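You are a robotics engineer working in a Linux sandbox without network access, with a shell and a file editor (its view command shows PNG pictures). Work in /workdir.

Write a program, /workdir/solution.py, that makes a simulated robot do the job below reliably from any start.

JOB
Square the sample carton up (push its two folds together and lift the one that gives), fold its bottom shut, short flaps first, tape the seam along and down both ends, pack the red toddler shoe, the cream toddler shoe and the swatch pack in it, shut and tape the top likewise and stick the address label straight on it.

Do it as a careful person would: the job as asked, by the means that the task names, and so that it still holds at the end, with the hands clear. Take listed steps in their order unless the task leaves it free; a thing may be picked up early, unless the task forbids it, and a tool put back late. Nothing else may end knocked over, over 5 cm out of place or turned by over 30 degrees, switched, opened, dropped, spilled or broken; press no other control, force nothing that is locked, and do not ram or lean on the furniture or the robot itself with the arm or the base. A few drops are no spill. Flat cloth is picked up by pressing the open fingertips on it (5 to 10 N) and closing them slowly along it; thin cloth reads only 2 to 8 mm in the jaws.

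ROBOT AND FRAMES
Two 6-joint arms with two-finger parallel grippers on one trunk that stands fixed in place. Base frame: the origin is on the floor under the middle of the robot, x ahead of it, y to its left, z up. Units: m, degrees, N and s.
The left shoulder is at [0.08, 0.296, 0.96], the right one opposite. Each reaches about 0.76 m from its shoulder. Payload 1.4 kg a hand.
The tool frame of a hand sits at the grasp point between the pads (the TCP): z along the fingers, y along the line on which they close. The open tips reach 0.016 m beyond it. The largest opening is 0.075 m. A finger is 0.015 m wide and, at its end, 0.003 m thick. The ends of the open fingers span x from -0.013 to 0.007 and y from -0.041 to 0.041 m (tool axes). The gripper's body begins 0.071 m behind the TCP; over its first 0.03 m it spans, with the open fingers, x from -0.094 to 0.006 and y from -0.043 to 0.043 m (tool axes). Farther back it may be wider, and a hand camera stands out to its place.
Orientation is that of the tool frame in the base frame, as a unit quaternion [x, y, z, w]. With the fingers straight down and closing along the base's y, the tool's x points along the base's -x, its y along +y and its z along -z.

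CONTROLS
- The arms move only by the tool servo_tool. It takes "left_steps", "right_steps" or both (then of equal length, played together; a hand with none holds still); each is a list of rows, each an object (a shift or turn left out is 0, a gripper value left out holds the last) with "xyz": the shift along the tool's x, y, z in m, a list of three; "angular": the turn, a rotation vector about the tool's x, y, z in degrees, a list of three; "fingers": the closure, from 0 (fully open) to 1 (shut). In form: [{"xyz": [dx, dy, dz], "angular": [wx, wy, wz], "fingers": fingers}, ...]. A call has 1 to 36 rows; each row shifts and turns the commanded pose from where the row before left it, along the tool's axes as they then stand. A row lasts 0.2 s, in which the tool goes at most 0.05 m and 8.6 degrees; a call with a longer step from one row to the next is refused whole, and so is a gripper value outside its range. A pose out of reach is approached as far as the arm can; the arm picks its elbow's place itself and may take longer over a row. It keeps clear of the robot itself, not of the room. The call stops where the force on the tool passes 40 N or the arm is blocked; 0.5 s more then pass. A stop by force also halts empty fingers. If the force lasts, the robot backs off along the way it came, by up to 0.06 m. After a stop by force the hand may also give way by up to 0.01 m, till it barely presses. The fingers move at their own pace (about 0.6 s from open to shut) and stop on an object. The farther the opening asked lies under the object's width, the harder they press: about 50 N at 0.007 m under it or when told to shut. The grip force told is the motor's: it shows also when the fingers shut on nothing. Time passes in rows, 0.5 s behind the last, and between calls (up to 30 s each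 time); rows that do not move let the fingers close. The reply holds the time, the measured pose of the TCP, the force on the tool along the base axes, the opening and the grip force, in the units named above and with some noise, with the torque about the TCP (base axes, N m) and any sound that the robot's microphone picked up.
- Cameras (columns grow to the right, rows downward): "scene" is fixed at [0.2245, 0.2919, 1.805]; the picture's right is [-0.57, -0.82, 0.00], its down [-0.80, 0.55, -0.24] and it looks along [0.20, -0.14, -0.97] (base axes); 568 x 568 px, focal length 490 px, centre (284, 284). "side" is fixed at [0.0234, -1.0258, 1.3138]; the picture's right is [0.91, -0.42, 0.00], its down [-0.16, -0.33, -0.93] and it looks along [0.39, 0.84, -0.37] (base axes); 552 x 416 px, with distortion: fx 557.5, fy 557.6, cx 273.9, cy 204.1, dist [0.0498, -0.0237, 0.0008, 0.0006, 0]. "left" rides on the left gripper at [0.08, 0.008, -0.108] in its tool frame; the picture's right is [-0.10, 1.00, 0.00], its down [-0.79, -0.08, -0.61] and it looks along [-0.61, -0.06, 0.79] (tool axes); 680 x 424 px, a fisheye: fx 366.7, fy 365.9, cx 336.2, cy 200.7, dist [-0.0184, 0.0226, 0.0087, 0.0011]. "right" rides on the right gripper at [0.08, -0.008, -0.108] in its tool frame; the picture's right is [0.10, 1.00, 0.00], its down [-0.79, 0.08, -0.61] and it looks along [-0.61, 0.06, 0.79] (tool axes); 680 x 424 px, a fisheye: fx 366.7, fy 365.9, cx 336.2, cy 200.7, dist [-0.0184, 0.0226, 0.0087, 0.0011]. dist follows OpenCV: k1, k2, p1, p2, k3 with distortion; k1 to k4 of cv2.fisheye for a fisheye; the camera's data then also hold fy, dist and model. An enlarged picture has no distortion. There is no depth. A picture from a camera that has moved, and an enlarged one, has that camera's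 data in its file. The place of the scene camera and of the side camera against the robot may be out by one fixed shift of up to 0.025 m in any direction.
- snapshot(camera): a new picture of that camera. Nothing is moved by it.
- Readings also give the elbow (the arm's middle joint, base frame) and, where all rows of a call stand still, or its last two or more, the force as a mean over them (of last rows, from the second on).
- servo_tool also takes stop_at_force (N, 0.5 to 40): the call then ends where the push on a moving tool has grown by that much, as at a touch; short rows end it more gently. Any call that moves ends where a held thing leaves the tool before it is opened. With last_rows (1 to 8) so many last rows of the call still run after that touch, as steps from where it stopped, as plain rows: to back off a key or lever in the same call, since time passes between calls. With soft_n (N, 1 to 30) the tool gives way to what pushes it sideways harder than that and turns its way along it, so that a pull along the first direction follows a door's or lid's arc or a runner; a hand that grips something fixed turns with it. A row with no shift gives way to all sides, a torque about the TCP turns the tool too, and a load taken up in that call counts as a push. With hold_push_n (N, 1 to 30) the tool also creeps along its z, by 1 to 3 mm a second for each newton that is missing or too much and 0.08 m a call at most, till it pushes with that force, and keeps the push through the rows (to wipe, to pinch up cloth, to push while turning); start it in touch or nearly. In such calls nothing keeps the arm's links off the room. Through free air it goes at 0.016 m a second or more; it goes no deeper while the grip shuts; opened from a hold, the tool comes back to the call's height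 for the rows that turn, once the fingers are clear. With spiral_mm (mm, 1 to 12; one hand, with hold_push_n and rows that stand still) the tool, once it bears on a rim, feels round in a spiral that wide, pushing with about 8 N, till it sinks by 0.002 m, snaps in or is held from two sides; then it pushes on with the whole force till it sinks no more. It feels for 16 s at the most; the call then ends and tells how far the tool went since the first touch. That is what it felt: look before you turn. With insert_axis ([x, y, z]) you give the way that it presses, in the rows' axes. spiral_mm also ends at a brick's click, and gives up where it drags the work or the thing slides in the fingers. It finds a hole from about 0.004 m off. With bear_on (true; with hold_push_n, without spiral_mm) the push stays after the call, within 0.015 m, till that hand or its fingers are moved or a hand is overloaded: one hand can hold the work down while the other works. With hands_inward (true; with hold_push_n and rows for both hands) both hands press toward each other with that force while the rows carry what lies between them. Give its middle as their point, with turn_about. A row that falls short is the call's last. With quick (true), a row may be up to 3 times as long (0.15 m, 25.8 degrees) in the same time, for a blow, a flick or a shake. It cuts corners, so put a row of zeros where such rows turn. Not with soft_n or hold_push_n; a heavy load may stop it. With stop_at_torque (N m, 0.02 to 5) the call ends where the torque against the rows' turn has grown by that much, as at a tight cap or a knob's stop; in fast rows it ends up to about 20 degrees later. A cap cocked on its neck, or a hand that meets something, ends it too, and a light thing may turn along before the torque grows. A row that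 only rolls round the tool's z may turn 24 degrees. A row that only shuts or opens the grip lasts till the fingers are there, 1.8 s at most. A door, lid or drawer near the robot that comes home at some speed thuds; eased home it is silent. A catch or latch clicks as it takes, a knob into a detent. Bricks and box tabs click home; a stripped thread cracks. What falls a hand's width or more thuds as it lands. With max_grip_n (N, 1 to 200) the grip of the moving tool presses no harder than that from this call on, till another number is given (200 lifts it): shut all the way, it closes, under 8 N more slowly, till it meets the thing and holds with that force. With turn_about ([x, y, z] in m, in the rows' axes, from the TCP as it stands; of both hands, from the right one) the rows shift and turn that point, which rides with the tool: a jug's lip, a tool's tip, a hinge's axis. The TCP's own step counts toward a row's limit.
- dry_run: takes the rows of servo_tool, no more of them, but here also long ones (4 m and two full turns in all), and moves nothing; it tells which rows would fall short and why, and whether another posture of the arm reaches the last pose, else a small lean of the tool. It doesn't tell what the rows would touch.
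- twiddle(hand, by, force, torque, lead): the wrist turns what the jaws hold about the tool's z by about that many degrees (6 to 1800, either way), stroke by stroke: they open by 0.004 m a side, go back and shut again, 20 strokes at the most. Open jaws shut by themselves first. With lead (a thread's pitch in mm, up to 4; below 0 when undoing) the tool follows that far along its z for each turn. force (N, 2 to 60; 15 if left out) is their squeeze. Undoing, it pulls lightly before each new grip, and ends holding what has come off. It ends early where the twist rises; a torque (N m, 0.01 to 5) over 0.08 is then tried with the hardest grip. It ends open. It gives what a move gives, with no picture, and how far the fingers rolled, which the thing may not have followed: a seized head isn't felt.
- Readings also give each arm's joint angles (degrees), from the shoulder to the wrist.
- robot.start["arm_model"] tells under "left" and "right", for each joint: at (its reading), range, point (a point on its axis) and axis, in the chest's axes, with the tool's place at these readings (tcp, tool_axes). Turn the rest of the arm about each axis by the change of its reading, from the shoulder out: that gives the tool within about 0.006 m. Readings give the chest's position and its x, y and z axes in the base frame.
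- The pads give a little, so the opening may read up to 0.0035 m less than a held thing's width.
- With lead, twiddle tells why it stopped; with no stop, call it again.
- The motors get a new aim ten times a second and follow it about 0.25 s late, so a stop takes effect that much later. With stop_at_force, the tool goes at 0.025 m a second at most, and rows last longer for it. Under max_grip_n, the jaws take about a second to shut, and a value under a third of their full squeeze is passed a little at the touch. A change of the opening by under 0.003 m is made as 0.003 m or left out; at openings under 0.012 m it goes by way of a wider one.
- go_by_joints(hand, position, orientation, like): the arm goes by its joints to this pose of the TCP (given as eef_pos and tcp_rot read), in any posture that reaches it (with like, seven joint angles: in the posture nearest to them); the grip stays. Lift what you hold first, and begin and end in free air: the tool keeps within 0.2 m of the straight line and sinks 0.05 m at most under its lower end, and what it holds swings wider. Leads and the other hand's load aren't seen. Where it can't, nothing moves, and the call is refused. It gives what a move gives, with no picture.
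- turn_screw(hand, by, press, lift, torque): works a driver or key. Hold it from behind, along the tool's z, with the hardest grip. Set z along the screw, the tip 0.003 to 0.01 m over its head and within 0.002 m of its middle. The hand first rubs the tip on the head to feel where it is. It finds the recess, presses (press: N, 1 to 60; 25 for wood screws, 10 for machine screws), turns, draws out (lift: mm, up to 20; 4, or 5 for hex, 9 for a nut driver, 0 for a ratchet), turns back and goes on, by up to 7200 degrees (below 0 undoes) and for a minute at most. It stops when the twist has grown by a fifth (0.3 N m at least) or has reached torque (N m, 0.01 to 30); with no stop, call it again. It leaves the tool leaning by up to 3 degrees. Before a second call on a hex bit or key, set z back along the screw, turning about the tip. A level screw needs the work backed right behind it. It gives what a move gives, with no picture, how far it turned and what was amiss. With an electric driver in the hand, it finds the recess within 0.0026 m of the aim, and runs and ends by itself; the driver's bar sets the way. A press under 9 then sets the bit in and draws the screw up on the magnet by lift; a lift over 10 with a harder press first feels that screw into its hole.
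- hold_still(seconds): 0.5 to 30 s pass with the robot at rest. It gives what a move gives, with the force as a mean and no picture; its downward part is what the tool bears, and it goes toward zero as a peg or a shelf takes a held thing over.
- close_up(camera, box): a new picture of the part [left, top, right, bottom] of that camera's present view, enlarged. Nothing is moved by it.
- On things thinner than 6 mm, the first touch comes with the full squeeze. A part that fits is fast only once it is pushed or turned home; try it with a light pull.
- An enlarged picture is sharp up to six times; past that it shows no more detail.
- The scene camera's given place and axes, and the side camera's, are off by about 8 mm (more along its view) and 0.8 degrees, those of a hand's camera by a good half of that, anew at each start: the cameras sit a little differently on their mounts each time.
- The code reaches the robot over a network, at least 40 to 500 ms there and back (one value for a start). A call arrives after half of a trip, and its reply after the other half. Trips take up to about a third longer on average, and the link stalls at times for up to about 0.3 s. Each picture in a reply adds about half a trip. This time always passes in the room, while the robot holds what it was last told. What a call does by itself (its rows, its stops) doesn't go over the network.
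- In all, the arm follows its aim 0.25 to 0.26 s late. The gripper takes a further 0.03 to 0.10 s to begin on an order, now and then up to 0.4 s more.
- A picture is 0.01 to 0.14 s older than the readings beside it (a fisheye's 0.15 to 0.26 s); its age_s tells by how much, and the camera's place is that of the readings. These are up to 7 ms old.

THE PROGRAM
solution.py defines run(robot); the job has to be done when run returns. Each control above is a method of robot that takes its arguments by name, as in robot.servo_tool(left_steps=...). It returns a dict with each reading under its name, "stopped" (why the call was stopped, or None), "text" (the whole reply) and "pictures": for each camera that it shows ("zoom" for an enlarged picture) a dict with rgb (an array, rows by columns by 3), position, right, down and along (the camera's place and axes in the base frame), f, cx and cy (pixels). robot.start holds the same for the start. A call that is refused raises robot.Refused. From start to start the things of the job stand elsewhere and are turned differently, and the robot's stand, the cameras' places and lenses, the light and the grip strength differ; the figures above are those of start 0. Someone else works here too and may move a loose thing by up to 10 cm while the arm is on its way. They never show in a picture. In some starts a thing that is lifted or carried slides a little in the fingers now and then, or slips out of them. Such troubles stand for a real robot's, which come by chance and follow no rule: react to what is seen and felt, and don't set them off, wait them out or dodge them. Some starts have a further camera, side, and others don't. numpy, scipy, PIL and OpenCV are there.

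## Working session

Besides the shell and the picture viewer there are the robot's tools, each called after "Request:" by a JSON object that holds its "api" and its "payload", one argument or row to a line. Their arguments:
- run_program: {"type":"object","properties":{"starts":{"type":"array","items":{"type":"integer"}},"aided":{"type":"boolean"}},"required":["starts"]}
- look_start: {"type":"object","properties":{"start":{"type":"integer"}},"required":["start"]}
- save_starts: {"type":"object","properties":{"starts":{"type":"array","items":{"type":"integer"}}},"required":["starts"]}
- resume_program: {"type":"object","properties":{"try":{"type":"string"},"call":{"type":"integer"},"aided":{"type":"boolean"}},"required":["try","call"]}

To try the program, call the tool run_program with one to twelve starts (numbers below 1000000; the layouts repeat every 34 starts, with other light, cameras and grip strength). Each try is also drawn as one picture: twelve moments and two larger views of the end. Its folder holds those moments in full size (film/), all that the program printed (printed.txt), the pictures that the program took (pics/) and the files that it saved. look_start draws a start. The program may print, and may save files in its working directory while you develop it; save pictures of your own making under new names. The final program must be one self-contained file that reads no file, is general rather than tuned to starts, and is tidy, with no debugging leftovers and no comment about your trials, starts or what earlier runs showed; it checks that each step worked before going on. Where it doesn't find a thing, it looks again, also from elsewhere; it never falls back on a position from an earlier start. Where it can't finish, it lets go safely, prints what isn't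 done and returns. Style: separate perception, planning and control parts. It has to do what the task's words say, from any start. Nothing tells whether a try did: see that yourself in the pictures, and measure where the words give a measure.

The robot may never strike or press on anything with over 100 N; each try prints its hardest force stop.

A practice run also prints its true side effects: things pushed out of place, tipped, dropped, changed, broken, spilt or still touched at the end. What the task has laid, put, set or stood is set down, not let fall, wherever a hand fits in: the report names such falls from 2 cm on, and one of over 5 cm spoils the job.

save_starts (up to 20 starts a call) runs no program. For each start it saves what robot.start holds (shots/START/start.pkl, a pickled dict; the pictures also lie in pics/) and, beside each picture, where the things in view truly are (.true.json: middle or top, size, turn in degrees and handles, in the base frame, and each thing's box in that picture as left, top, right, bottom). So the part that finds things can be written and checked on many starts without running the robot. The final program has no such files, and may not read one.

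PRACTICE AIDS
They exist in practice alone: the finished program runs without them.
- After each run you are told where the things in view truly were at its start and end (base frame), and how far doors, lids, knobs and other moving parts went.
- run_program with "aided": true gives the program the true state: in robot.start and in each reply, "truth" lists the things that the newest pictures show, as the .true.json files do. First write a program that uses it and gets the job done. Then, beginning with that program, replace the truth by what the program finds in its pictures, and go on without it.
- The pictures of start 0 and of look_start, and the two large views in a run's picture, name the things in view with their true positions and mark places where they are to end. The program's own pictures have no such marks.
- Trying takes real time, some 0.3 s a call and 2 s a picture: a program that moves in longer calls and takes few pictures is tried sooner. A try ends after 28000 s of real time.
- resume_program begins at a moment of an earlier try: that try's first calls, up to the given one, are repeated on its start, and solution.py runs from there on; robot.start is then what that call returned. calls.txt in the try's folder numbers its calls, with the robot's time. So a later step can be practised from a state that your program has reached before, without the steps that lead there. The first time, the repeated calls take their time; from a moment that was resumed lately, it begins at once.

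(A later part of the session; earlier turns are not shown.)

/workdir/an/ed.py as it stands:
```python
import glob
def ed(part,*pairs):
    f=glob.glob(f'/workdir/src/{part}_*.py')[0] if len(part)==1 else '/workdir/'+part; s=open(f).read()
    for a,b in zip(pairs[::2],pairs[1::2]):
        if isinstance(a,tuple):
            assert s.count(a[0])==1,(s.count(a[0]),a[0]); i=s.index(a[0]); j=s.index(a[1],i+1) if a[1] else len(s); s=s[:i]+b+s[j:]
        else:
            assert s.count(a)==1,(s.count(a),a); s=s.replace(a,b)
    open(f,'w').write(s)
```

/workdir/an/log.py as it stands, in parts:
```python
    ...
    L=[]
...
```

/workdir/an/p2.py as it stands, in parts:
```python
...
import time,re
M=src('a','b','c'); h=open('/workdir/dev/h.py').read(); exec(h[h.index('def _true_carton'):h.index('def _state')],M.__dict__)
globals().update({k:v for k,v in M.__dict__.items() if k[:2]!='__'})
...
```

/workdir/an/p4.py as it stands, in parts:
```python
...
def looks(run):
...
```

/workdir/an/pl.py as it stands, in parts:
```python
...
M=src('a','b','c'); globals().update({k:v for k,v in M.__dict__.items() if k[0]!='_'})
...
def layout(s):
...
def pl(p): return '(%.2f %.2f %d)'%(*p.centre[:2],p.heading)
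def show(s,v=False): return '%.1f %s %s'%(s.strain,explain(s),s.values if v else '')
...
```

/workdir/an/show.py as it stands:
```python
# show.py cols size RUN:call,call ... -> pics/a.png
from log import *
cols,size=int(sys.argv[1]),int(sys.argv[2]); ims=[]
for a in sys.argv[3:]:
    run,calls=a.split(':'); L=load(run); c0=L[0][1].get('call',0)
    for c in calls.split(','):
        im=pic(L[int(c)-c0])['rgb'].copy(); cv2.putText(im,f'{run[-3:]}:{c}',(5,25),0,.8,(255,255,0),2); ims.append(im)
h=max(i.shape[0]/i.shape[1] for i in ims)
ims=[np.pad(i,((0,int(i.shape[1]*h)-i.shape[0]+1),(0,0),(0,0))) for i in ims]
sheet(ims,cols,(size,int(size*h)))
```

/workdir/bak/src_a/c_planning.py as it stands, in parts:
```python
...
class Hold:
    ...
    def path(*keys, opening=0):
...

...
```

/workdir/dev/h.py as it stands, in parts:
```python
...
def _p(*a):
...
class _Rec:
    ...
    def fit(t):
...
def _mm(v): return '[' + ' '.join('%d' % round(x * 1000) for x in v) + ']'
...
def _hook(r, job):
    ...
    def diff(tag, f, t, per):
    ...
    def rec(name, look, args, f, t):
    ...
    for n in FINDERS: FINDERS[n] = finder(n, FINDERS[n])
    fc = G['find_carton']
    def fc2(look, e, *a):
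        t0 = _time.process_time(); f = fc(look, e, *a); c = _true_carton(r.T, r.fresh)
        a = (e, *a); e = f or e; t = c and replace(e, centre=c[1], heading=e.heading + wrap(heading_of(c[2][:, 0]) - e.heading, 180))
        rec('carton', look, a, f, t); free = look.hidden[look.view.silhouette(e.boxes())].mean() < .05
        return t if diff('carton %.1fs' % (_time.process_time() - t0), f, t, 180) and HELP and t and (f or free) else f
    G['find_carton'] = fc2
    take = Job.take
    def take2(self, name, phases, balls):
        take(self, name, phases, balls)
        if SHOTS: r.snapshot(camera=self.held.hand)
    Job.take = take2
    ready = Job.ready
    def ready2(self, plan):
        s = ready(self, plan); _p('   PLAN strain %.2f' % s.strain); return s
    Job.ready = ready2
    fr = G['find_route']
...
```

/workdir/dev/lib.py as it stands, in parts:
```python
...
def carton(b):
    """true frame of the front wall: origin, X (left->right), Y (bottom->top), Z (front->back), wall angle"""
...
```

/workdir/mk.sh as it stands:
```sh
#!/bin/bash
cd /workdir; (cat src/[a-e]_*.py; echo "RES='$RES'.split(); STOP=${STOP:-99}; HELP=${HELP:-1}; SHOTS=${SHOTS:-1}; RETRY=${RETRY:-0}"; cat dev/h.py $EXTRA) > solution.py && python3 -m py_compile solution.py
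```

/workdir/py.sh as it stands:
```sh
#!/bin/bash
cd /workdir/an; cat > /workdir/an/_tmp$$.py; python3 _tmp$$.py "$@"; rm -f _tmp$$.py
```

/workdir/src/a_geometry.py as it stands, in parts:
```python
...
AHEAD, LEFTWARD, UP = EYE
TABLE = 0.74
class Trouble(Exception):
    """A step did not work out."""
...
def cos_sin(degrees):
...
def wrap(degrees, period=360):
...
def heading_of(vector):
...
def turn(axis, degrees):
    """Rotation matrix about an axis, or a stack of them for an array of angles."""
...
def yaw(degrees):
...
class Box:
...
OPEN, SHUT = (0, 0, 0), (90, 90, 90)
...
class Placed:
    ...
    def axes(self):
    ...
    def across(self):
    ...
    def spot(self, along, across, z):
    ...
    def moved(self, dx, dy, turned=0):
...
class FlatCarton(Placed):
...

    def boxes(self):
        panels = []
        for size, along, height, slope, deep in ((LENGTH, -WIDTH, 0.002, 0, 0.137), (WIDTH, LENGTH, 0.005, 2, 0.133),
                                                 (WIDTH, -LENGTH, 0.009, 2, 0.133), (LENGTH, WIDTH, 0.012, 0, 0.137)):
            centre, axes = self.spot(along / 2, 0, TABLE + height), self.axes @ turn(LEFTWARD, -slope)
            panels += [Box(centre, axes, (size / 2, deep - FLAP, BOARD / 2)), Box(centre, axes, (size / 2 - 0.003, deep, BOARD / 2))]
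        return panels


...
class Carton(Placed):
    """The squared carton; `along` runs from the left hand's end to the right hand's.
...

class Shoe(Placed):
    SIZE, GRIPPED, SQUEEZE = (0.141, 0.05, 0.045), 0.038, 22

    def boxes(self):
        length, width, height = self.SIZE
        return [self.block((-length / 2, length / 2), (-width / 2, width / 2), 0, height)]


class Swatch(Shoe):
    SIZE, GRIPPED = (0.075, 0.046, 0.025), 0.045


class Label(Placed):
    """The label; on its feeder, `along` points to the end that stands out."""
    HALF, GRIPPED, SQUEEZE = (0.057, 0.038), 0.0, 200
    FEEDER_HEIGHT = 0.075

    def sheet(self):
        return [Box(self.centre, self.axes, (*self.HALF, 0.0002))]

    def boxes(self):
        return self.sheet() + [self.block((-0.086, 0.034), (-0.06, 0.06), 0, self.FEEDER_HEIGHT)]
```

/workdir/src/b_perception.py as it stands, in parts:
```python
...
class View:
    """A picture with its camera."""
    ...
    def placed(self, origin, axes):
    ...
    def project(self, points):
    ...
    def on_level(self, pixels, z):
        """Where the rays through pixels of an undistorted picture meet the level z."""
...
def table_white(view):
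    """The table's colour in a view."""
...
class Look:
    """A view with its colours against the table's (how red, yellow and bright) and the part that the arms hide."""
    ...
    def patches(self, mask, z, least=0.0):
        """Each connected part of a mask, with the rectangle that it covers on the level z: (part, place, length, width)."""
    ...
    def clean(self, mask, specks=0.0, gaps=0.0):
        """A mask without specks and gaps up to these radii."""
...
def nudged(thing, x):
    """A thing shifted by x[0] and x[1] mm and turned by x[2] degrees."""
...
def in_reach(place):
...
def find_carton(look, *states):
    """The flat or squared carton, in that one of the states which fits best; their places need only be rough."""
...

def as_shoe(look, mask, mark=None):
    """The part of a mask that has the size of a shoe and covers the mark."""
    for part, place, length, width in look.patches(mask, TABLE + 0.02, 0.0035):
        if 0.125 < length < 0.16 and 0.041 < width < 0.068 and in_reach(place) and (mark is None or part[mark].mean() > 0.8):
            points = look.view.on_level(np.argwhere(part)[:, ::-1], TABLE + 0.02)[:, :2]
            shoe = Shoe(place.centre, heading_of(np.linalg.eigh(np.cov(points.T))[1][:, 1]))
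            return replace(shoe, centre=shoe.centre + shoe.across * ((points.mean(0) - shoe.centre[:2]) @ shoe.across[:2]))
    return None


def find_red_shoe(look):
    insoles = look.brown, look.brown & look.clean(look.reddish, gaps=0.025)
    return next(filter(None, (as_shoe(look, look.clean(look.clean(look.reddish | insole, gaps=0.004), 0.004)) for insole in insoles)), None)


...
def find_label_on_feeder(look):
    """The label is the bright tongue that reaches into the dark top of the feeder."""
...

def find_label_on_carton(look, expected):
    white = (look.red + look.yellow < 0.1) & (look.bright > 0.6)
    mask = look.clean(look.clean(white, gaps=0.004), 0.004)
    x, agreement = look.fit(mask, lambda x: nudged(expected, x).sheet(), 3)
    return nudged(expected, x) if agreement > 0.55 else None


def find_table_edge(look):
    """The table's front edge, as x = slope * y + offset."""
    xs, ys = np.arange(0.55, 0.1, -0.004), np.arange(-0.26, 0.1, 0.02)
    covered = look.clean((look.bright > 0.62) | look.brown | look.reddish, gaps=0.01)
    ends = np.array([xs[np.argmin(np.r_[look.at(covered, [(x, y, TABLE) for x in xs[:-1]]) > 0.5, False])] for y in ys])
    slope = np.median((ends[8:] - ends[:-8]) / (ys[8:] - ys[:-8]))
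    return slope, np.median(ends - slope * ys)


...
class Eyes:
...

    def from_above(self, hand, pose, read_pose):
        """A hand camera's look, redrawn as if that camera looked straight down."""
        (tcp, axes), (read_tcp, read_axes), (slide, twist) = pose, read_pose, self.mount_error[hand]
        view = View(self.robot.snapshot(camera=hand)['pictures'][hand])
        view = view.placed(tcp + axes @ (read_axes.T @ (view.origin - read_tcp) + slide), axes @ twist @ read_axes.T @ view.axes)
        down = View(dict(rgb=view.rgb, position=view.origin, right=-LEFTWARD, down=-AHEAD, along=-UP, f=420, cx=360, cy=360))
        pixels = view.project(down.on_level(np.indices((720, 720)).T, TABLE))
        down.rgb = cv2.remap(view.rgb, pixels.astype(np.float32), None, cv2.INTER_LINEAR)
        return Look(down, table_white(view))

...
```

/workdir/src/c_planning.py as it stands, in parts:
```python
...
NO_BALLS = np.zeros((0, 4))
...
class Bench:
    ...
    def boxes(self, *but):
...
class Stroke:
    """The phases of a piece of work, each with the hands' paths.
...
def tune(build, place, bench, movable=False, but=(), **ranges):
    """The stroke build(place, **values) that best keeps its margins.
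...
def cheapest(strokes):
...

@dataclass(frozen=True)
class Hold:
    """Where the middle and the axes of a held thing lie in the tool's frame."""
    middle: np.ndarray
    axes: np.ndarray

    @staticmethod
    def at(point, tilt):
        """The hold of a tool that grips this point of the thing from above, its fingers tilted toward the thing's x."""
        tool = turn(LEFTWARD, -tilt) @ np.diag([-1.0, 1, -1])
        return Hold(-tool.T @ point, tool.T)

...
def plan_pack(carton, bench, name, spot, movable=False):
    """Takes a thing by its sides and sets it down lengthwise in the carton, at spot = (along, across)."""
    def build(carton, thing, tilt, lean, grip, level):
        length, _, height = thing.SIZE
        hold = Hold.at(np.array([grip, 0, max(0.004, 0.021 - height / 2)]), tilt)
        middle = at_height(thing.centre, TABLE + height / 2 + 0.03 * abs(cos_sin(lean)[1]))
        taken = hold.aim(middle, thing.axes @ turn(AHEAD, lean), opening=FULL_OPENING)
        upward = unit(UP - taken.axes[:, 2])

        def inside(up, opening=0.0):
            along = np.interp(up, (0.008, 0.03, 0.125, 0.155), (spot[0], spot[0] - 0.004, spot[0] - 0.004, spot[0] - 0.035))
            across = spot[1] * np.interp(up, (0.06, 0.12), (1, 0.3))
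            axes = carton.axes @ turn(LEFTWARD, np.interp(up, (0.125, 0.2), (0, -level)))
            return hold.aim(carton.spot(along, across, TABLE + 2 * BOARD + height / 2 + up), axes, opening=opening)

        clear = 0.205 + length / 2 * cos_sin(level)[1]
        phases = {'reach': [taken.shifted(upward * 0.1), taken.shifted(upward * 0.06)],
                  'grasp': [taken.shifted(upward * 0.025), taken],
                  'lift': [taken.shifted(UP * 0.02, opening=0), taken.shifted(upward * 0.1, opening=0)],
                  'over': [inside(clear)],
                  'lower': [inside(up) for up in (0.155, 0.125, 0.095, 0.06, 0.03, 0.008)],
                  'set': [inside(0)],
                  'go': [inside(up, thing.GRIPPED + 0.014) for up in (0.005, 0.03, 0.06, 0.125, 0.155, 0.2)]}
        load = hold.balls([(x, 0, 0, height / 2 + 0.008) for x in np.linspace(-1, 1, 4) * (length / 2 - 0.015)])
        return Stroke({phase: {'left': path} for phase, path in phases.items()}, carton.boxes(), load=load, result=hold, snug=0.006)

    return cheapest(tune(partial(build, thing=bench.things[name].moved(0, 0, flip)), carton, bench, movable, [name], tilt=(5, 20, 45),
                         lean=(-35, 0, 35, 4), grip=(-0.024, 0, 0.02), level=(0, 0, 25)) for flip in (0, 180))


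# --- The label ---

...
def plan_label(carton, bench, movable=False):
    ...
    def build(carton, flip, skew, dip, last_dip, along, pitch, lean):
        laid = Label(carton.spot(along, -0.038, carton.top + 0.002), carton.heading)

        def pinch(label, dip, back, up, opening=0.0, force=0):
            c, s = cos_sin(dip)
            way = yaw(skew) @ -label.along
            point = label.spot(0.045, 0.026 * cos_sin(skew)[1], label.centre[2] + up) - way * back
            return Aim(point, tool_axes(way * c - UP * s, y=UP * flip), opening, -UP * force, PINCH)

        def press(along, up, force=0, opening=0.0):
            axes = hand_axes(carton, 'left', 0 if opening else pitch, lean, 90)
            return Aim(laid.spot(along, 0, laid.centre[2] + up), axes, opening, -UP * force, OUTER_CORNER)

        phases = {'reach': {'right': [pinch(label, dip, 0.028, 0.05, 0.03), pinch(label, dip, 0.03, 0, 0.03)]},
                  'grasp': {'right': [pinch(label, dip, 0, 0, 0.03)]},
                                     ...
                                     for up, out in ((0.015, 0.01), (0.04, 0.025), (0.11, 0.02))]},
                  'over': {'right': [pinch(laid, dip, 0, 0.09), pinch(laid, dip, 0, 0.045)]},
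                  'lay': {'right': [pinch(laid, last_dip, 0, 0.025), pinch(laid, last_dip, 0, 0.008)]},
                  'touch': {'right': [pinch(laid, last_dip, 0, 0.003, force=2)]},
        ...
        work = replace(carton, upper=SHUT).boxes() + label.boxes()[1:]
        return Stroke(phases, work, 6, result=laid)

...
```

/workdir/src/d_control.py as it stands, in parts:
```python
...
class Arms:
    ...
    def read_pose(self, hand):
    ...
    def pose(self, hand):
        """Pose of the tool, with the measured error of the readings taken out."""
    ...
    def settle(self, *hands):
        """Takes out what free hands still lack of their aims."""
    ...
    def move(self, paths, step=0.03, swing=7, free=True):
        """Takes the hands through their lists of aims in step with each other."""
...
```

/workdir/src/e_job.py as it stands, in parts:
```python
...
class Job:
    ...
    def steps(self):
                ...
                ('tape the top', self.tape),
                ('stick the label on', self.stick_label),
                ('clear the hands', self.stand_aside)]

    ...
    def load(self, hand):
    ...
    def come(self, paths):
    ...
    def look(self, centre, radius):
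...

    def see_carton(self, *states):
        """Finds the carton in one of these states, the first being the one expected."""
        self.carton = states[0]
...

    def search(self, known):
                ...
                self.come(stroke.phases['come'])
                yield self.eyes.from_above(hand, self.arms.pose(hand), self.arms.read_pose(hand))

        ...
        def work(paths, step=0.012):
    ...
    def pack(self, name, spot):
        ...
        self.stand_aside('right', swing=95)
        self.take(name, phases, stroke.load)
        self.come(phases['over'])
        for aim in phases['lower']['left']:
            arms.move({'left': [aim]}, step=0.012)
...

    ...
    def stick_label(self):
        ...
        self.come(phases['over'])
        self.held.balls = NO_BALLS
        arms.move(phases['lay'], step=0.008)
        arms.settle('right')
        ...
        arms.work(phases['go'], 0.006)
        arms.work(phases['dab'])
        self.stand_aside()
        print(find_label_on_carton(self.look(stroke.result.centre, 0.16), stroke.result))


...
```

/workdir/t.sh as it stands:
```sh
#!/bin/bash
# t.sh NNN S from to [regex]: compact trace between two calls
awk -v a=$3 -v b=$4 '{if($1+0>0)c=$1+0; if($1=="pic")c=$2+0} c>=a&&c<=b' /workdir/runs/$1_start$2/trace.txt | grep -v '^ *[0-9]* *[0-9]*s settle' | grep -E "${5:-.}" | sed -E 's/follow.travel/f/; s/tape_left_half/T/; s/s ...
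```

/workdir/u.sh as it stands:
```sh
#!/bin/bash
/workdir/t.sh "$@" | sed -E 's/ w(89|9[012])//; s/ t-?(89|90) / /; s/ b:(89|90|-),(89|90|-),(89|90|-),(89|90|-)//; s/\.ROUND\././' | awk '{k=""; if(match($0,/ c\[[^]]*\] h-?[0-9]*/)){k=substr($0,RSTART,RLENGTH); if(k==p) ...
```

View /workdir/pics/a.png

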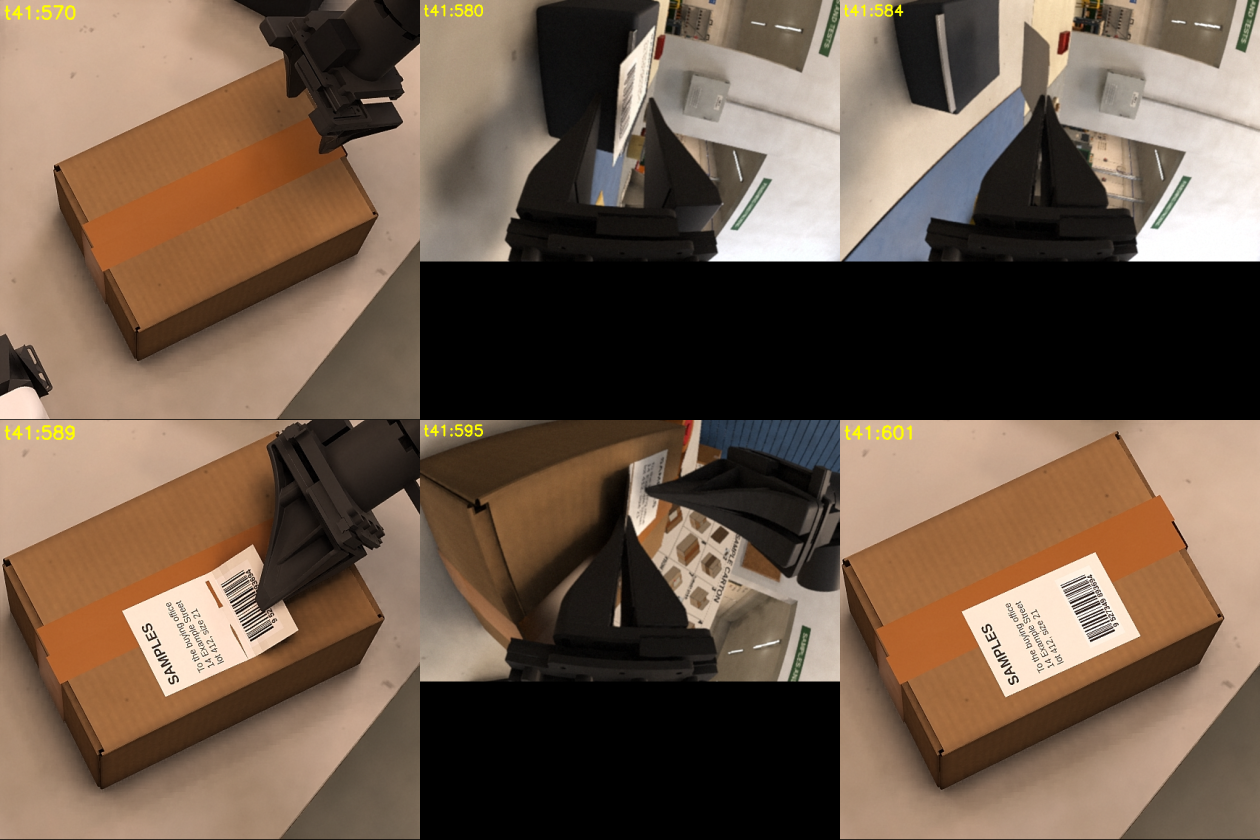

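```bash
cd /workdir; ./u.sh 039 46 266 360 'grip|pack|SEE .* shoe|!!|LIFT|pic .* left' | sed -E 's/ t:[-0-9,]*//; s/ c\[[^]]*\] h-?[0-9]*//; s/True, .in tool., //' | cut -c1-110 | head -64 | tr '\n' '|'
```

```text
=== 10 pack the red shoe (call 266, real 802s)| SEE red shoe [445 327] -175.3 err [10 -3] -0.3 | pic 275  left|276 grip left 0.000 -> 0.0400 ('red shoe', '[25 -5 -15]', 'at', '[435 322 762]', -1.0, 1)|278 take.LIFT l[0 0 0] H[41 -4 18] y-5 t0 |!! Trying again: stopped in row 5 (left hand): the held thing left the tool; the commanded pose is now the mea| SEE red shoe [447 318] 174.6 err [10 -3] -0.4 | pic 291  left|292 grip left 0.000 -> 0.0000 ('red shoe', '[46 -7 -21]', 'at', '[432 316 762]', -10.0, 0)|294 grip left 0.075 -> 0.0749 ('red shoe', '[48 -7 -22]', 'at', '[432 316 762]', -10.0, 0)|!! Trying again: the fingers missed the red shoe.| SEE red shoe [442 313] 169.2 err [10 -3] -0.8 | pic 307  left|308 grip left 0.000 -> 0.0330 ('red shoe', '[-34 -2 26]', 'at', '[498 300 762]', -8.0, 0)|310 take.LIFT l[0 0 2] H[-31 -3 28] y-9 t0 | pic 311  left|315 pack l[-1 1 -2] H[-36 -3 27] y-87 t16 |316 pack l[-1 -1 -3] H[-35 -2 11] y-86 t46 |317 pack l[-1 -2 2] H[-34 -6 4] y-86 t59 |318 pack l[-1 -1 3] H[-33 -6 3] y-86 t63 |319 pack l[-1 0 0] H[-33 -5 2] y-85 t64 |320 pack l[-7 9 -17] H[-31 -3 0] y-88 t67 |321 pack.SET l[-7 12 -23] H[-31 -2 -1] y-89 t67 | pic 322  left|323 grip left 0.052 -> 0.0515 ('red shoe', '[-57 5 -21]', 'at', '[450 -202 820]', -87.0, 67)|324 pack.GO l[1 0 11] |=== 11 pack the cream shoe (call 327, real 948s)| SEE cream shoe [319 407] 178.2 err [11 -2] 4.2 |!! Trying again: left hand out of reach, approached as far as the arm can: row 4 (row 4: the arm would meet th| SEE cream shoe [319 408] 178.2 err [11 -1] 4.2 |!! Trying again: left hand out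 of reach, approached as far as the arm can: row 4 (row 4: the arm would meet th| SEE cream shoe [319 408] 178.2 err [11 -1] 4.2 |!! Trying again: left hand out of reach, approached as far as the arm can: row 4 (row 4: the arm would meet th| SEE cream shoe [319 408] 178.3 err [11 -1] 4.3 |!! FAILED 11 pack the cream shoe Blocked("left hand out of reach, approached as far as the arm can: row 4 (row|
```

```bash
cd /workdir; P=$(./u.sh 039 41 370 427 'pic .* left' | awk '{print $2}' | paste -sd,); echo $P; ./u.sh 039 41 370 427 'grip left 0.000' | cut -c1-100; cd an; python3 show.py 3 400 039_start46:275,307,311 039_start41:$P
```

```text
381,385,396,411,415,424
382 grip left 0.000 -> 0.0347 ('red shoe', True, 'in tool', '[24 -8 -11]', 'at', '[396 506 762]', -1
412 grip left 0.000 -> 0.0353 ('cream shoe', True, 'in tool', '[14 -12 -7]', 'at', '[426 383 763]', 
```

View /workdir/pics/a.png

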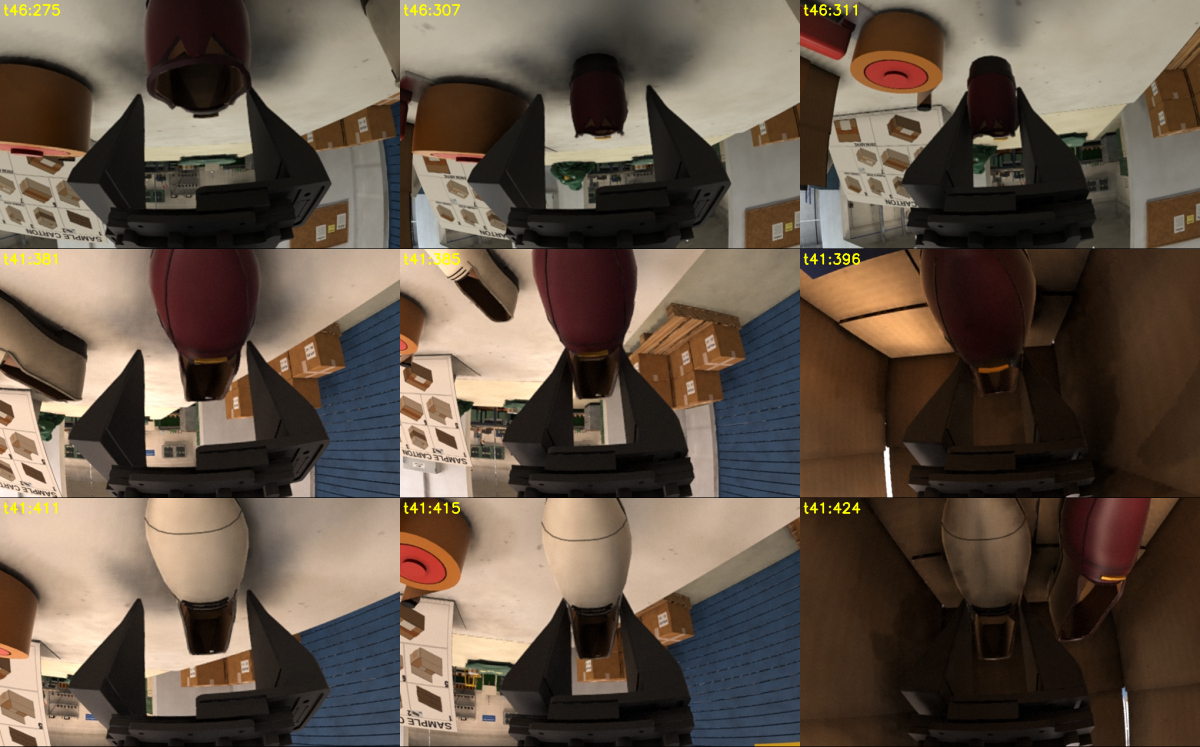

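```bash
cd /workdir; ./py.sh <<'E'
from ed import ed
ed('a','class Shoe(Placed):\n    SIZE, GRIPPED, SQUEEZE = (0.141, 0.05, 0.045), 0.038, 22\n',
'''class Shoe(Placed):
    """`along` points to the toe, off whose dome the jaws would slide; GRIPS is where they hold (least, liked, most)."""
    SIZE, GRIPPED, SQUEEZE, GRIPS = (0.141, 0.05, 0.045), 0.037, 25, (-0.024, -0.012, -0.003)
''','SIZE, GRIPPED = (0.075, 0.046, 0.025), 0.045','SIZE, GRIPPED, GRIPS = (0.075, 0.046, 0.025), 0.045, (-0.018, 0, 0.018)',
('class Label(Placed):','    def boxes(self):\n        return self.sheet()'),'''@dataclass(frozen=True)
class Label(Placed):
    """The label; `along` points to the end that stands out of its feeder, and rises by `slope` while it hangs from that end."""
    HALF, GRIPPED, SQUEEZE = (0.057, 0.038), 0.0, 200
    FEEDER_HEIGHT, DROOP = 0.075, 15
    slope: float = 0.0

    def sheet(self):
        return [Box(self.centre, self.axes @ turn(LEFTWARD, -self.slope), (*self.HALF, 0.0002))]

''')
ed('b',('def as_shoe','def find_red_shoe'),'''def as_shoe(look, mask, insole=None):
    """The part of a mask that has the size of a shoe and covers the insole, which shows at the heel's end."""
    for part, place, length, width in look.patches(mask, TABLE + 0.02, 0.0035):
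        if 0.125 < length < 0.16 and 0.041 < width < 0.068 and in_reach(place) and (insole is None or part[insole].mean() > 0.8):
            points = look.view.on_level(np.argwhere(part)[:, ::-1], TABLE + 0.02)[:, :2]
            shoe = Shoe(place.centre, heading_of(np.linalg.eigh(np.cov(points.T))[1][:, 1]))
            shoe = replace(shoe, centre=shoe.centre + shoe.across * ((points.mean(0) - shoe.centre[:2]) @ shoe.across[:2]))
            opening = ~look.reddish if insole is None else insole
            return max((shoe, shoe.moved(0, 0, 180)), key=lambda shoe: look.at(opening, [
                shoe.spot(-back, aside, TABLE + 0.03) for back in np.linspace(0.01, 0.055, 10) for aside in (-0.008, 0, 0.008)]).mean())
    return None


''',('def find_label_on_carton','def find_table_edge'),'''def find_label_over_carton(look, expected):
    white = (look.red + look.yellow < 0.18) & (look.bright > 0.5) & look.clean(look.brown, gaps=0.05)
    mask = look.clean(look.clean(white, gaps=0.004), 0.004)
    x, agreement = look.fit(mask, lambda x: nudged(expected, x).sheet(), 3)
    return nudged(expected, x) if agreement > 0.55 else None


def is_background(views):
    """Whether a point of the tool shows the table in a hand's first view and card in its second, rather than a held thing."""
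    first, second = (cv2.getRectSubPix(view.rgb, (15, 9), view.project(point).tolist()).mean((0, 1)) + 4 for view, point in views)
    red, _, blue = second / first
    return blue < 0.6 and red > 1.2 * blue


''',('    def from_above','        down = View('),'''    def hand_view(self, hand, pose, read_pose):
        (tcp, axes), (read_tcp, read_axes), (slide, twist) = pose, read_pose, self.mount_error[hand]
        view = View(self.robot.snapshot(camera=hand)['pictures'][hand])
        return view.placed(tcp + axes @ (read_axes.T @ (view.origin - read_tcp) + slide), axes @ twist @ read_axes.T @ view.axes)

    @staticmethod
    def from_above(view):
        """A hand camera's look, redrawn as if that camera looked straight down."""
''')
ed('c','def build(carton, thing, tilt, lean, grip, level):\n        length, _, height = thing.SIZE\n        hold = Hold.at(np.array([grip, 0,',
'def build(carton, flip, tilt, lean, grip, level, inset):\n        thing = bench.things[name].moved(0, 0, flip)\n        length, _, height = thing.SIZE\n        hold = Hold.at(np.array([grip * cos_sin(flip)[0], 0,',
'(spot[0], spot[0] - 0.004, spot[0] - 0.004, spot[0] - 0.035))','spot[0] - np.array([0, 0.004, inset, inset, 0.035]))',
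'along = np.interp(up, (0.008, 0.03, 0.125, 0.155),','along = np.interp(up, (0.008, 0.03, 0.06, 0.125, 0.155),',
('    return cheapest(tune(partial(build, thing=','# --- The label'),'''    return cheapest(tune(partial(build, flip=flip), carton, bench, movable, [name], tilt=(3, 14, 45), lean=(-35, 0, 35, 4),
                         grip=bench.things[name].GRIPS, level=(0, 0, 25), inset=(0.004, 0.022, 0.024)) for flip in (0, 180))


''',
"        laid = Label(carton.spot(along, -0.038, carton.top + 0.002), carton.heading)\n",
"""        laid = Label(carton.spot(along, -0.04, carton.top + 0.002), carton.heading)
        shown = Label(carton.spot(along, -0.01, carton.top + 0.1), carton.heading, dip + Label.DROOP)
""",
"""{'right': [pinch(laid, dip, 0, 0.09), pinch(laid, dip, 0, 0.045)]},
                  'lay': {'right': [""","""{'right': [pinch(shown, dip, 0, 0)]},
                  'lay': {'right': [pinch(laid, dip, 0, 0.08), pinch(laid, dip, 0, 0.045),
                                    """,
"        return Stroke(phases, work, 6, result=laid)","""        hanging = replace(shown, centre=shown.centre + (shown.along - shown.sheet()[0].axes[:, 0]) * 0.045)
        return Stroke(phases, work, 6, result=(hanging, laid))""")
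ed('e',"self.eyes.from_above(hand, self.arms.pose(hand), self.arms.read_pose(hand))","self.eyes.from_above(self.hand_view(hand))",
"    def see_carton(self","""    def hand_view(self, hand):
        return self.eyes.hand_view(hand, self.arms.pose(hand), self.arms.read_pose(hand))

    def see_carton(self""",
"""        self.take(name, phases, stroke.load)
        self.come(phases['over'])
        for aim""","""
        def near_end():
            (tcp, axes), hold = arms.pose('left'), stroke.result
            length, _, height = self.bench.things[name].SIZE
            return self.hand_view('left'), tcp + axes @ (hold.middle + hold.axes @ (0.022 - length / 2, 0, -height / 2))

        self.take(name, phases, stroke.load)
        lifted = near_end()
        self.come(phases['over'])
        if is_background([lifted, near_end()]):
            raise Trouble(f'the {name} is held too near its end')
        for aim""",
("        self.held.balls = NO_BALLS\n","        arms.work(phases['dab'])"),"""        hanging, laid = stroke.result
        seen = find_label_over_carton(self.look(hanging.centre, 0.17), hanging)
        if not seen and find_label_on_feeder(self.look(self.bench.things['label'].centre, 0.22)):
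            self.held = None
            raise Trouble('the fingers missed the label')
        if seen:
            back = yaw(hanging.heading - seen.heading)
            for name in ('lay', 'touch', 'go'):
                phases[name] = {'right': [replace(aim, point=hanging.centre + back @ (aim.point - seen.centre), axes=back @ aim.axes)
                                          for aim in phases[name]['right']]}
        self.held.balls = NO_BALLS
        arms.move(phases['lay'], step=0.008)
        arms.settle('right')
        arms.work(phases['touch'])
        self.come(phases['near'])
        arms.work(phases['pin'], 0.006)
        arms.grip('right', 0.011)
        self.held = None
        arms.work(phases['go'], 0.006)
""",
"        print(find_label_on_carton(self.look(stroke.result.centre, 0.16), stroke.result))\n","""        return laid

    def label(self):
        laid = self.stick_label()
        self.see_carton(self.carton)
        seen = find_label_over_carton(self.look(laid.centre, 0.17), laid)
        if not seen or abs(wrap(seen.heading - self.carton.heading, 180)) > 8:
            raise Trouble('the label does not sit straight on the carton')
""","('stick the label on', self.stick_label),\n                ('clear the hands', self.stand_aside)]","('stick the label on', self.label)]")
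ed('dev/h.py',"    take = Job.take\n","""    fl = G['find_label_over_carton']; ib = G['is_background']
    def fl2(look, e):
        f = fl(look, e); k = r.T['address label']; t = Label(np.array(k['centre']), k['yaw'] - 90); rec('label over', look, (e,), f, t)
        diff('label over %s z%d t%d' % (_mm((t.centre - job.carton.centre) @ job.carton.axes)[:-4], (t.centre - e.centre)[2] * 1000, k['tilt'] - e.slope), f, t, 180); return f
    G['find_label_over_carton'] = fl2
    def ib2(views):
        a, b = (cv2.getRectSubPix(v.rgb, (15, 9), v.project(p).tolist()).mean((0, 1)) + 4 for v, p in views); _p('   BG', views[0][0].project(views[0][1]).round(), (b / a).round(2)); return ib(views)
    G['is_background'] = ib2
    take = Job.take
""")
E
ls an shots | tr '\n' ' '; sed -n 1,30p an/p1.py | cut -c1-260
```

```text
an: c1.py c2.py c3.py c4.py c5.py c6.py c7.py ed.py fake.py l2.py lay.py layouts.json log.py mklay.py p1.py p2.py p3.py p4.py p5.py p6.py pl.py q1.py q2.py q3.py q4.py q5.py q6.py s1.py s2.py s3.py s4.py s5.py s6.py show.py  shots: 0 1 10 11 12 13 14 15 16 17 18 19 2 20 21 22 23 24 25 26 27 28 29 3 30 31 32 33 4 5 6 7 8 9 from log import *
import time
globals().update({k:v for k,v in src('a','b').__dict__.items() if k[0]!='_'})
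def flat_truth(T):
    a,b=np.array(T['left wall']['centre']),np.array(T['back wall']['centre']); hd=(heading_of(b-a)+T['inside']['yaw'])/2
    return FlatCarton(((a+yaw(hd)[:,0]*.12)+(b-yaw(hd)[:,0]*.085))/2,hd)
def dd(a,b,per=360): return None if a is None else (((a.centre-b.centre)[:2]*1000).round().astype(int).tolist(),round(float(wrap(a.heading-b.heading,per)),1))
if __name__=='__main__':
  for st in (5,12,27,33):
    L=load(f'036_start{st}'); T={}
    for e in L: T.update(names(e[2].get('truth')))
    ft=flat_truth(T); H={'left':[],'right':[]}; k=0; t0=time.time()
    for i,e in enumerate(L):
        if 'time' in e[2]: r=e[2]
        if e[0]=='snapshot' and e[1]['camera']=='scene': ov=View(pic(e)); white=table_white(ov)
        if e[0]=='close_up' and i<5: sl=Look(View(pic(e)),white)
        if e[0]=='snapshot' and e[1]['camera']!='scene':
            k+=1; h=e[1]['camera']
            if (k+1)//2 in (3,5,7,8): v=View(pic(e)); H[h].append((Look(v,table_white(v)),np.delete(r[h+'_joint angles'],2)))
    f=find_flat_carton(sl); c=Calibration(f,sl,H); a=c.solve(); print(st,dd(f,ft),'->',dd(c.flat,ft),round(a,2),(c.scene_error[0]*1000).round(),round(time.time()-t0,1))
    for h in SIDE:
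        o,sh=c.arm_error[h]; q=np.delete(L[0][2][h+'_joint angles'],2); q2=np.array([20,25,92,63,90,20.])
        print('   ',h,o.round(1),(sh*1000).round(),'tcp err',[((forward(h,q+o)[0]+sh-forward(h,q)[0])*1000).round() for q in (q,q2)],c.tips[h] is not None)
    lk=Look(ov.placed(ov.origin+c.scene_error[0],c.scene_error[1]@ov.axes),white); P=lambda k,o=0:Placed(np.array(T[k]['centre']),T[k]['yaw']+o)
    print('    gun',dd(find_gun(lk),P('red tape gun')),'red',dd(find_red_shoe(lk),P('red shoe'),180),'cream',dd(find_cream_shoe(lk),P('cream shoe'),180),'sw',dd(find_swatch(lk),P('swatch pack'),180),'label',dd(find_label_on_feeder(lk),P('address label',-90)),n
```

```bash
cd /workdir; (cd an; python3 q2.py > /tmp/q2.txt 2>&1 &) ; ./py.sh <<'E'
from p4 import *
import glob,os
ims=[]
for d in sorted(glob.glob('/workdir/runs/03[89]_start*')):
    run=os.path.basename(d); n=0
    for i,lk,c in looks(run):
        if i>45 or i<20: continue
        lk=lk()
        for f in (find_red_shoe,find_cream_shoe):
            s=f(lk)
            if s and n<2:
                n+=1; P=np.array([[s.spot(a,b,TABLE+.025) for a in np.linspace(-.085,.085,120)] for b in np.linspace(.04,-.04,56)])
                ims.append(cv2.remap(lk.view.rgb,lk.view.project(P).astype(np.float32),None,1))
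sheet(ims,6,(120,56))
L=load('050_start41'); w=table_white(View(pic([e for e in load('039_start41') if e[0]=='snapshot' and e[1]['camera']=='scene'][0])))
for c in (589,601):
    lk=Look(View(pic(L[c-427])),w); k=find_carton(lk,Carton(np.array([.469,-.118,0]),-110,SHUT,SHUT)) or Carton(np.array([.469,-.118,0]),-110,SHUT,SHUT)
    print(find_label_over_carton(lk,Label(k.spot(0,-.04,k.top),k.heading)))
E
cat an/fake.py | cut -c1-220
```

```text
Label(centre=array([ 0.4246, -0.0946,  0.8446]), heading=np.float64(-109.69577066822929), slope=0.0)
Label(centre=array([ 0.4237, -0.0941,  0.8446]), heading=np.float64(-111.33725017922062), slope=0.0)
"""dry check of the job with an ideal robot and ideal sight"""
from pl import *
import pl as PL
m=src('a','b','c','d','e'); from scipy.spatial.transform import Rotation as Rot
def one(n):
    flat,bench=layout(n); cv=lambda o:getattr(m,type(o).__name__)(o.centre,o.heading); out=[]
    class Fake:
        class Refused(Exception): pass
        def __init__(s): s.start=pickle.load(open(f'/workdir/shots/{n}/start.pkl','rb')); s.r=dict(s.start,text='heard rip',stopped=None); s.calls=0
        def servo_tool(s,**kw):
            for h in SIDE:
                p=np.array(s.r[h+'_eef_pos']); R=Rot.from_quat(s.r[h+'_tcp_rot'])
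                for row in kw.get(h+'_steps',[]):
                    p=p+R.apply(row.get('xyz',[0,0,0])); R=R*Rot.from_rotvec(np.radians(row.get('angular',[0,0,0])))
                    if 'fingers' in row: s.r[h+'_grip_width']=(1-row['fingers'])*.075 or {22:.04,200:.02}.get(kw.get('max_grip_n'),0)
                s.r[h+'_eef_pos']=p; s.r[h+'_tcp_rot']=R.as_quat(); s.r[h+'_joint angles']=np.insert(inverse(h,p,R.as_matrix())[0],2,0)
            s.calls+=1; s.r['time']+=.8+.2*len(kw.get('left_steps') or kw['right_steps']); return dict(s.r)
        def hold_still(s,seconds): s.r['time']+=seconds; return dict(s.r)
    r=Fake(); m.JOINT_FRICTION=m.JOINT_FRICTION*0; m.JOINT_STIFFNESS=m.JOINT_STIFFNESS*0+1e3; j=m.Job(r)
    def sc(e,*a): j.carton=e
    j.see_carton=sc; j.see_thing=lambda n,*a:j.bench.things[n]; j.look=lambda *a:None; m.find_label_on_carton=lambda l,e:e; m.taped=lambda *a:[True]*12; j.holds=lambda *a:True
    fr=M.find_route
    def fr2(*a):
        w=fr(*a)
        if w[1]>.003: out.append('[route %s %d]'%(a[0][0],w[1]*1000))
        return w
    m.find_route=fr2
    j.stand_aside(swing=70)
    for a in m.SIGHTS: j.come(m.plan_sight(cv(flat),j.bench,*a).phases['come'])
    j.stand_aside(swing=95); j.carton=cv(flat); j.bench=m.Bench(bench.edge,{k:cv(v) for k,v in bench.things.items()}); t0=time.time()
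    for i,(name,step) in list(enumerate(j.steps()))[1:]:
        out.append('%d:%d'%(i,r.r['time']))
        try: step()
        except m.Trouble as e: out.append('TROUBLE %s'%e); break
    return '%d cpu %d calls %d '%(n,time.time()-t0,r.calls)+' '.join(out)
pmap(one,[int(a) for a in sys.argv[1:]] or range(34))
```

View /workdir/pics/a.png

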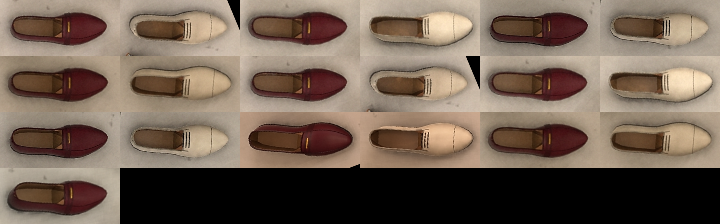

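```bash
cd /workdir; sed -i 's/m.find_label_on_carton=lambda l,e:e/m.find_label_over_carton=lambda l,e:e; j.hand_view=lambda h:None; m.is_background=lambda v:False/' an/fake.py; cd an; python3 fake.py 3 8; sleep 240; cat /tmp/q2.txt | grep -o '^ *[0-9]\+\|![^|]*\|\[mv[^]]*\]' | tr '\n' ' '; cd ..; HELP=0 SHOTS=0 RETRY=1 ./mk.sh
```

```text
3 cpu 71 calls 346 1:34 2:135 3:166 4:215 5:243 6:502 7:521 8:539 9:591 10:665 11:736 12:789 13:822 14:878 15:1128
8 cpu 90 calls 333 1:30 2:94 3:125 4:175 5:202 6:460 7:478 8:496 9:550 10:625 11:695 12:748 13:780 14:841 15:1090
 0  1  2  3  4  5  6  7  8 !lab 1.1 r:rt@reach 1.1    9 10 11 12 13 14 15 !red 1.8 l:work@lower 1.8   16 17 18 19 
```

```bash
cd /workdir; ./py.sh <<'E'
from pl import *
flat,bench=layout(15); print(pl(bench.things['red shoe']))
c=Carton(np.array([.40,-.08,0]),-88,OPEN,SHUT)
ch=M.cheapest
def ch2(S):
    S=list(S)
    for s in S: print(show(s,1))
    return ch(S)
M.cheapest=ch2
plan_pack(c,bench,'red shoe',(.041,.034))
E
sleep 100; tail -14 /tmp/q2.txt | grep -o '^ *[0-9]\+\|![^|]*\|\[mv[^]]*\]' | tr '\n' ' '
```

```text
(0.65 0.37 7)
2.1 l:work@lower 2.1 {'tilt': 25.0, 'lean': -2.0, 'grip': -0.007, 'level': 5.0, 'inset': 0.024, 'flip': 0}
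12.2 l:reach@reach 12.2 l:work@lower 1.1 {'tilt': 14.0, 'lean': -9.0, 'grip': -0.012, 'level': 13.0, 'inset': 0.023, 'flip': 180}
14 15 !red 1.8 l:work@lower 1.8   16 17 18 19 20 !lab 1.1 r:q4=88@lift 1.1   21 22 23 24 25 !red 1.5 l:work@set 1.5   !str 1.1 r:q3=172@leave 0.6 r:rt@leave 1.1   26 27 
```

```bash
cd /workdir; pkill -f q2.py; ./py.sh <<'E'
from ed import ed
ed('c','grip, level, inset):','grip, level, dip, inset):','(0.125, 0.2), (0, -level)','(0.125, 0.2), (dip, -level)','level=(0, 0, 25), inset','level=(0, 0, 25), dip=(0, 0, 20, 2), inset')
E
cd an; python3 q2.py 15 25 31 32 33 30| grep -o '^ *[0-9]\+\|![^|]*\|\[mv[^]]*\]' | tr '\n' ' '; cd ..; HELP=0 SHOTS=0 RETRY=1 ./mk.sh; cp -r src bak/src_c8b
```

```text
15 !red 1.8 l:work@lower 1.8   25 !red 1.5 l:work@go 1.5   31 32 33 30 
```

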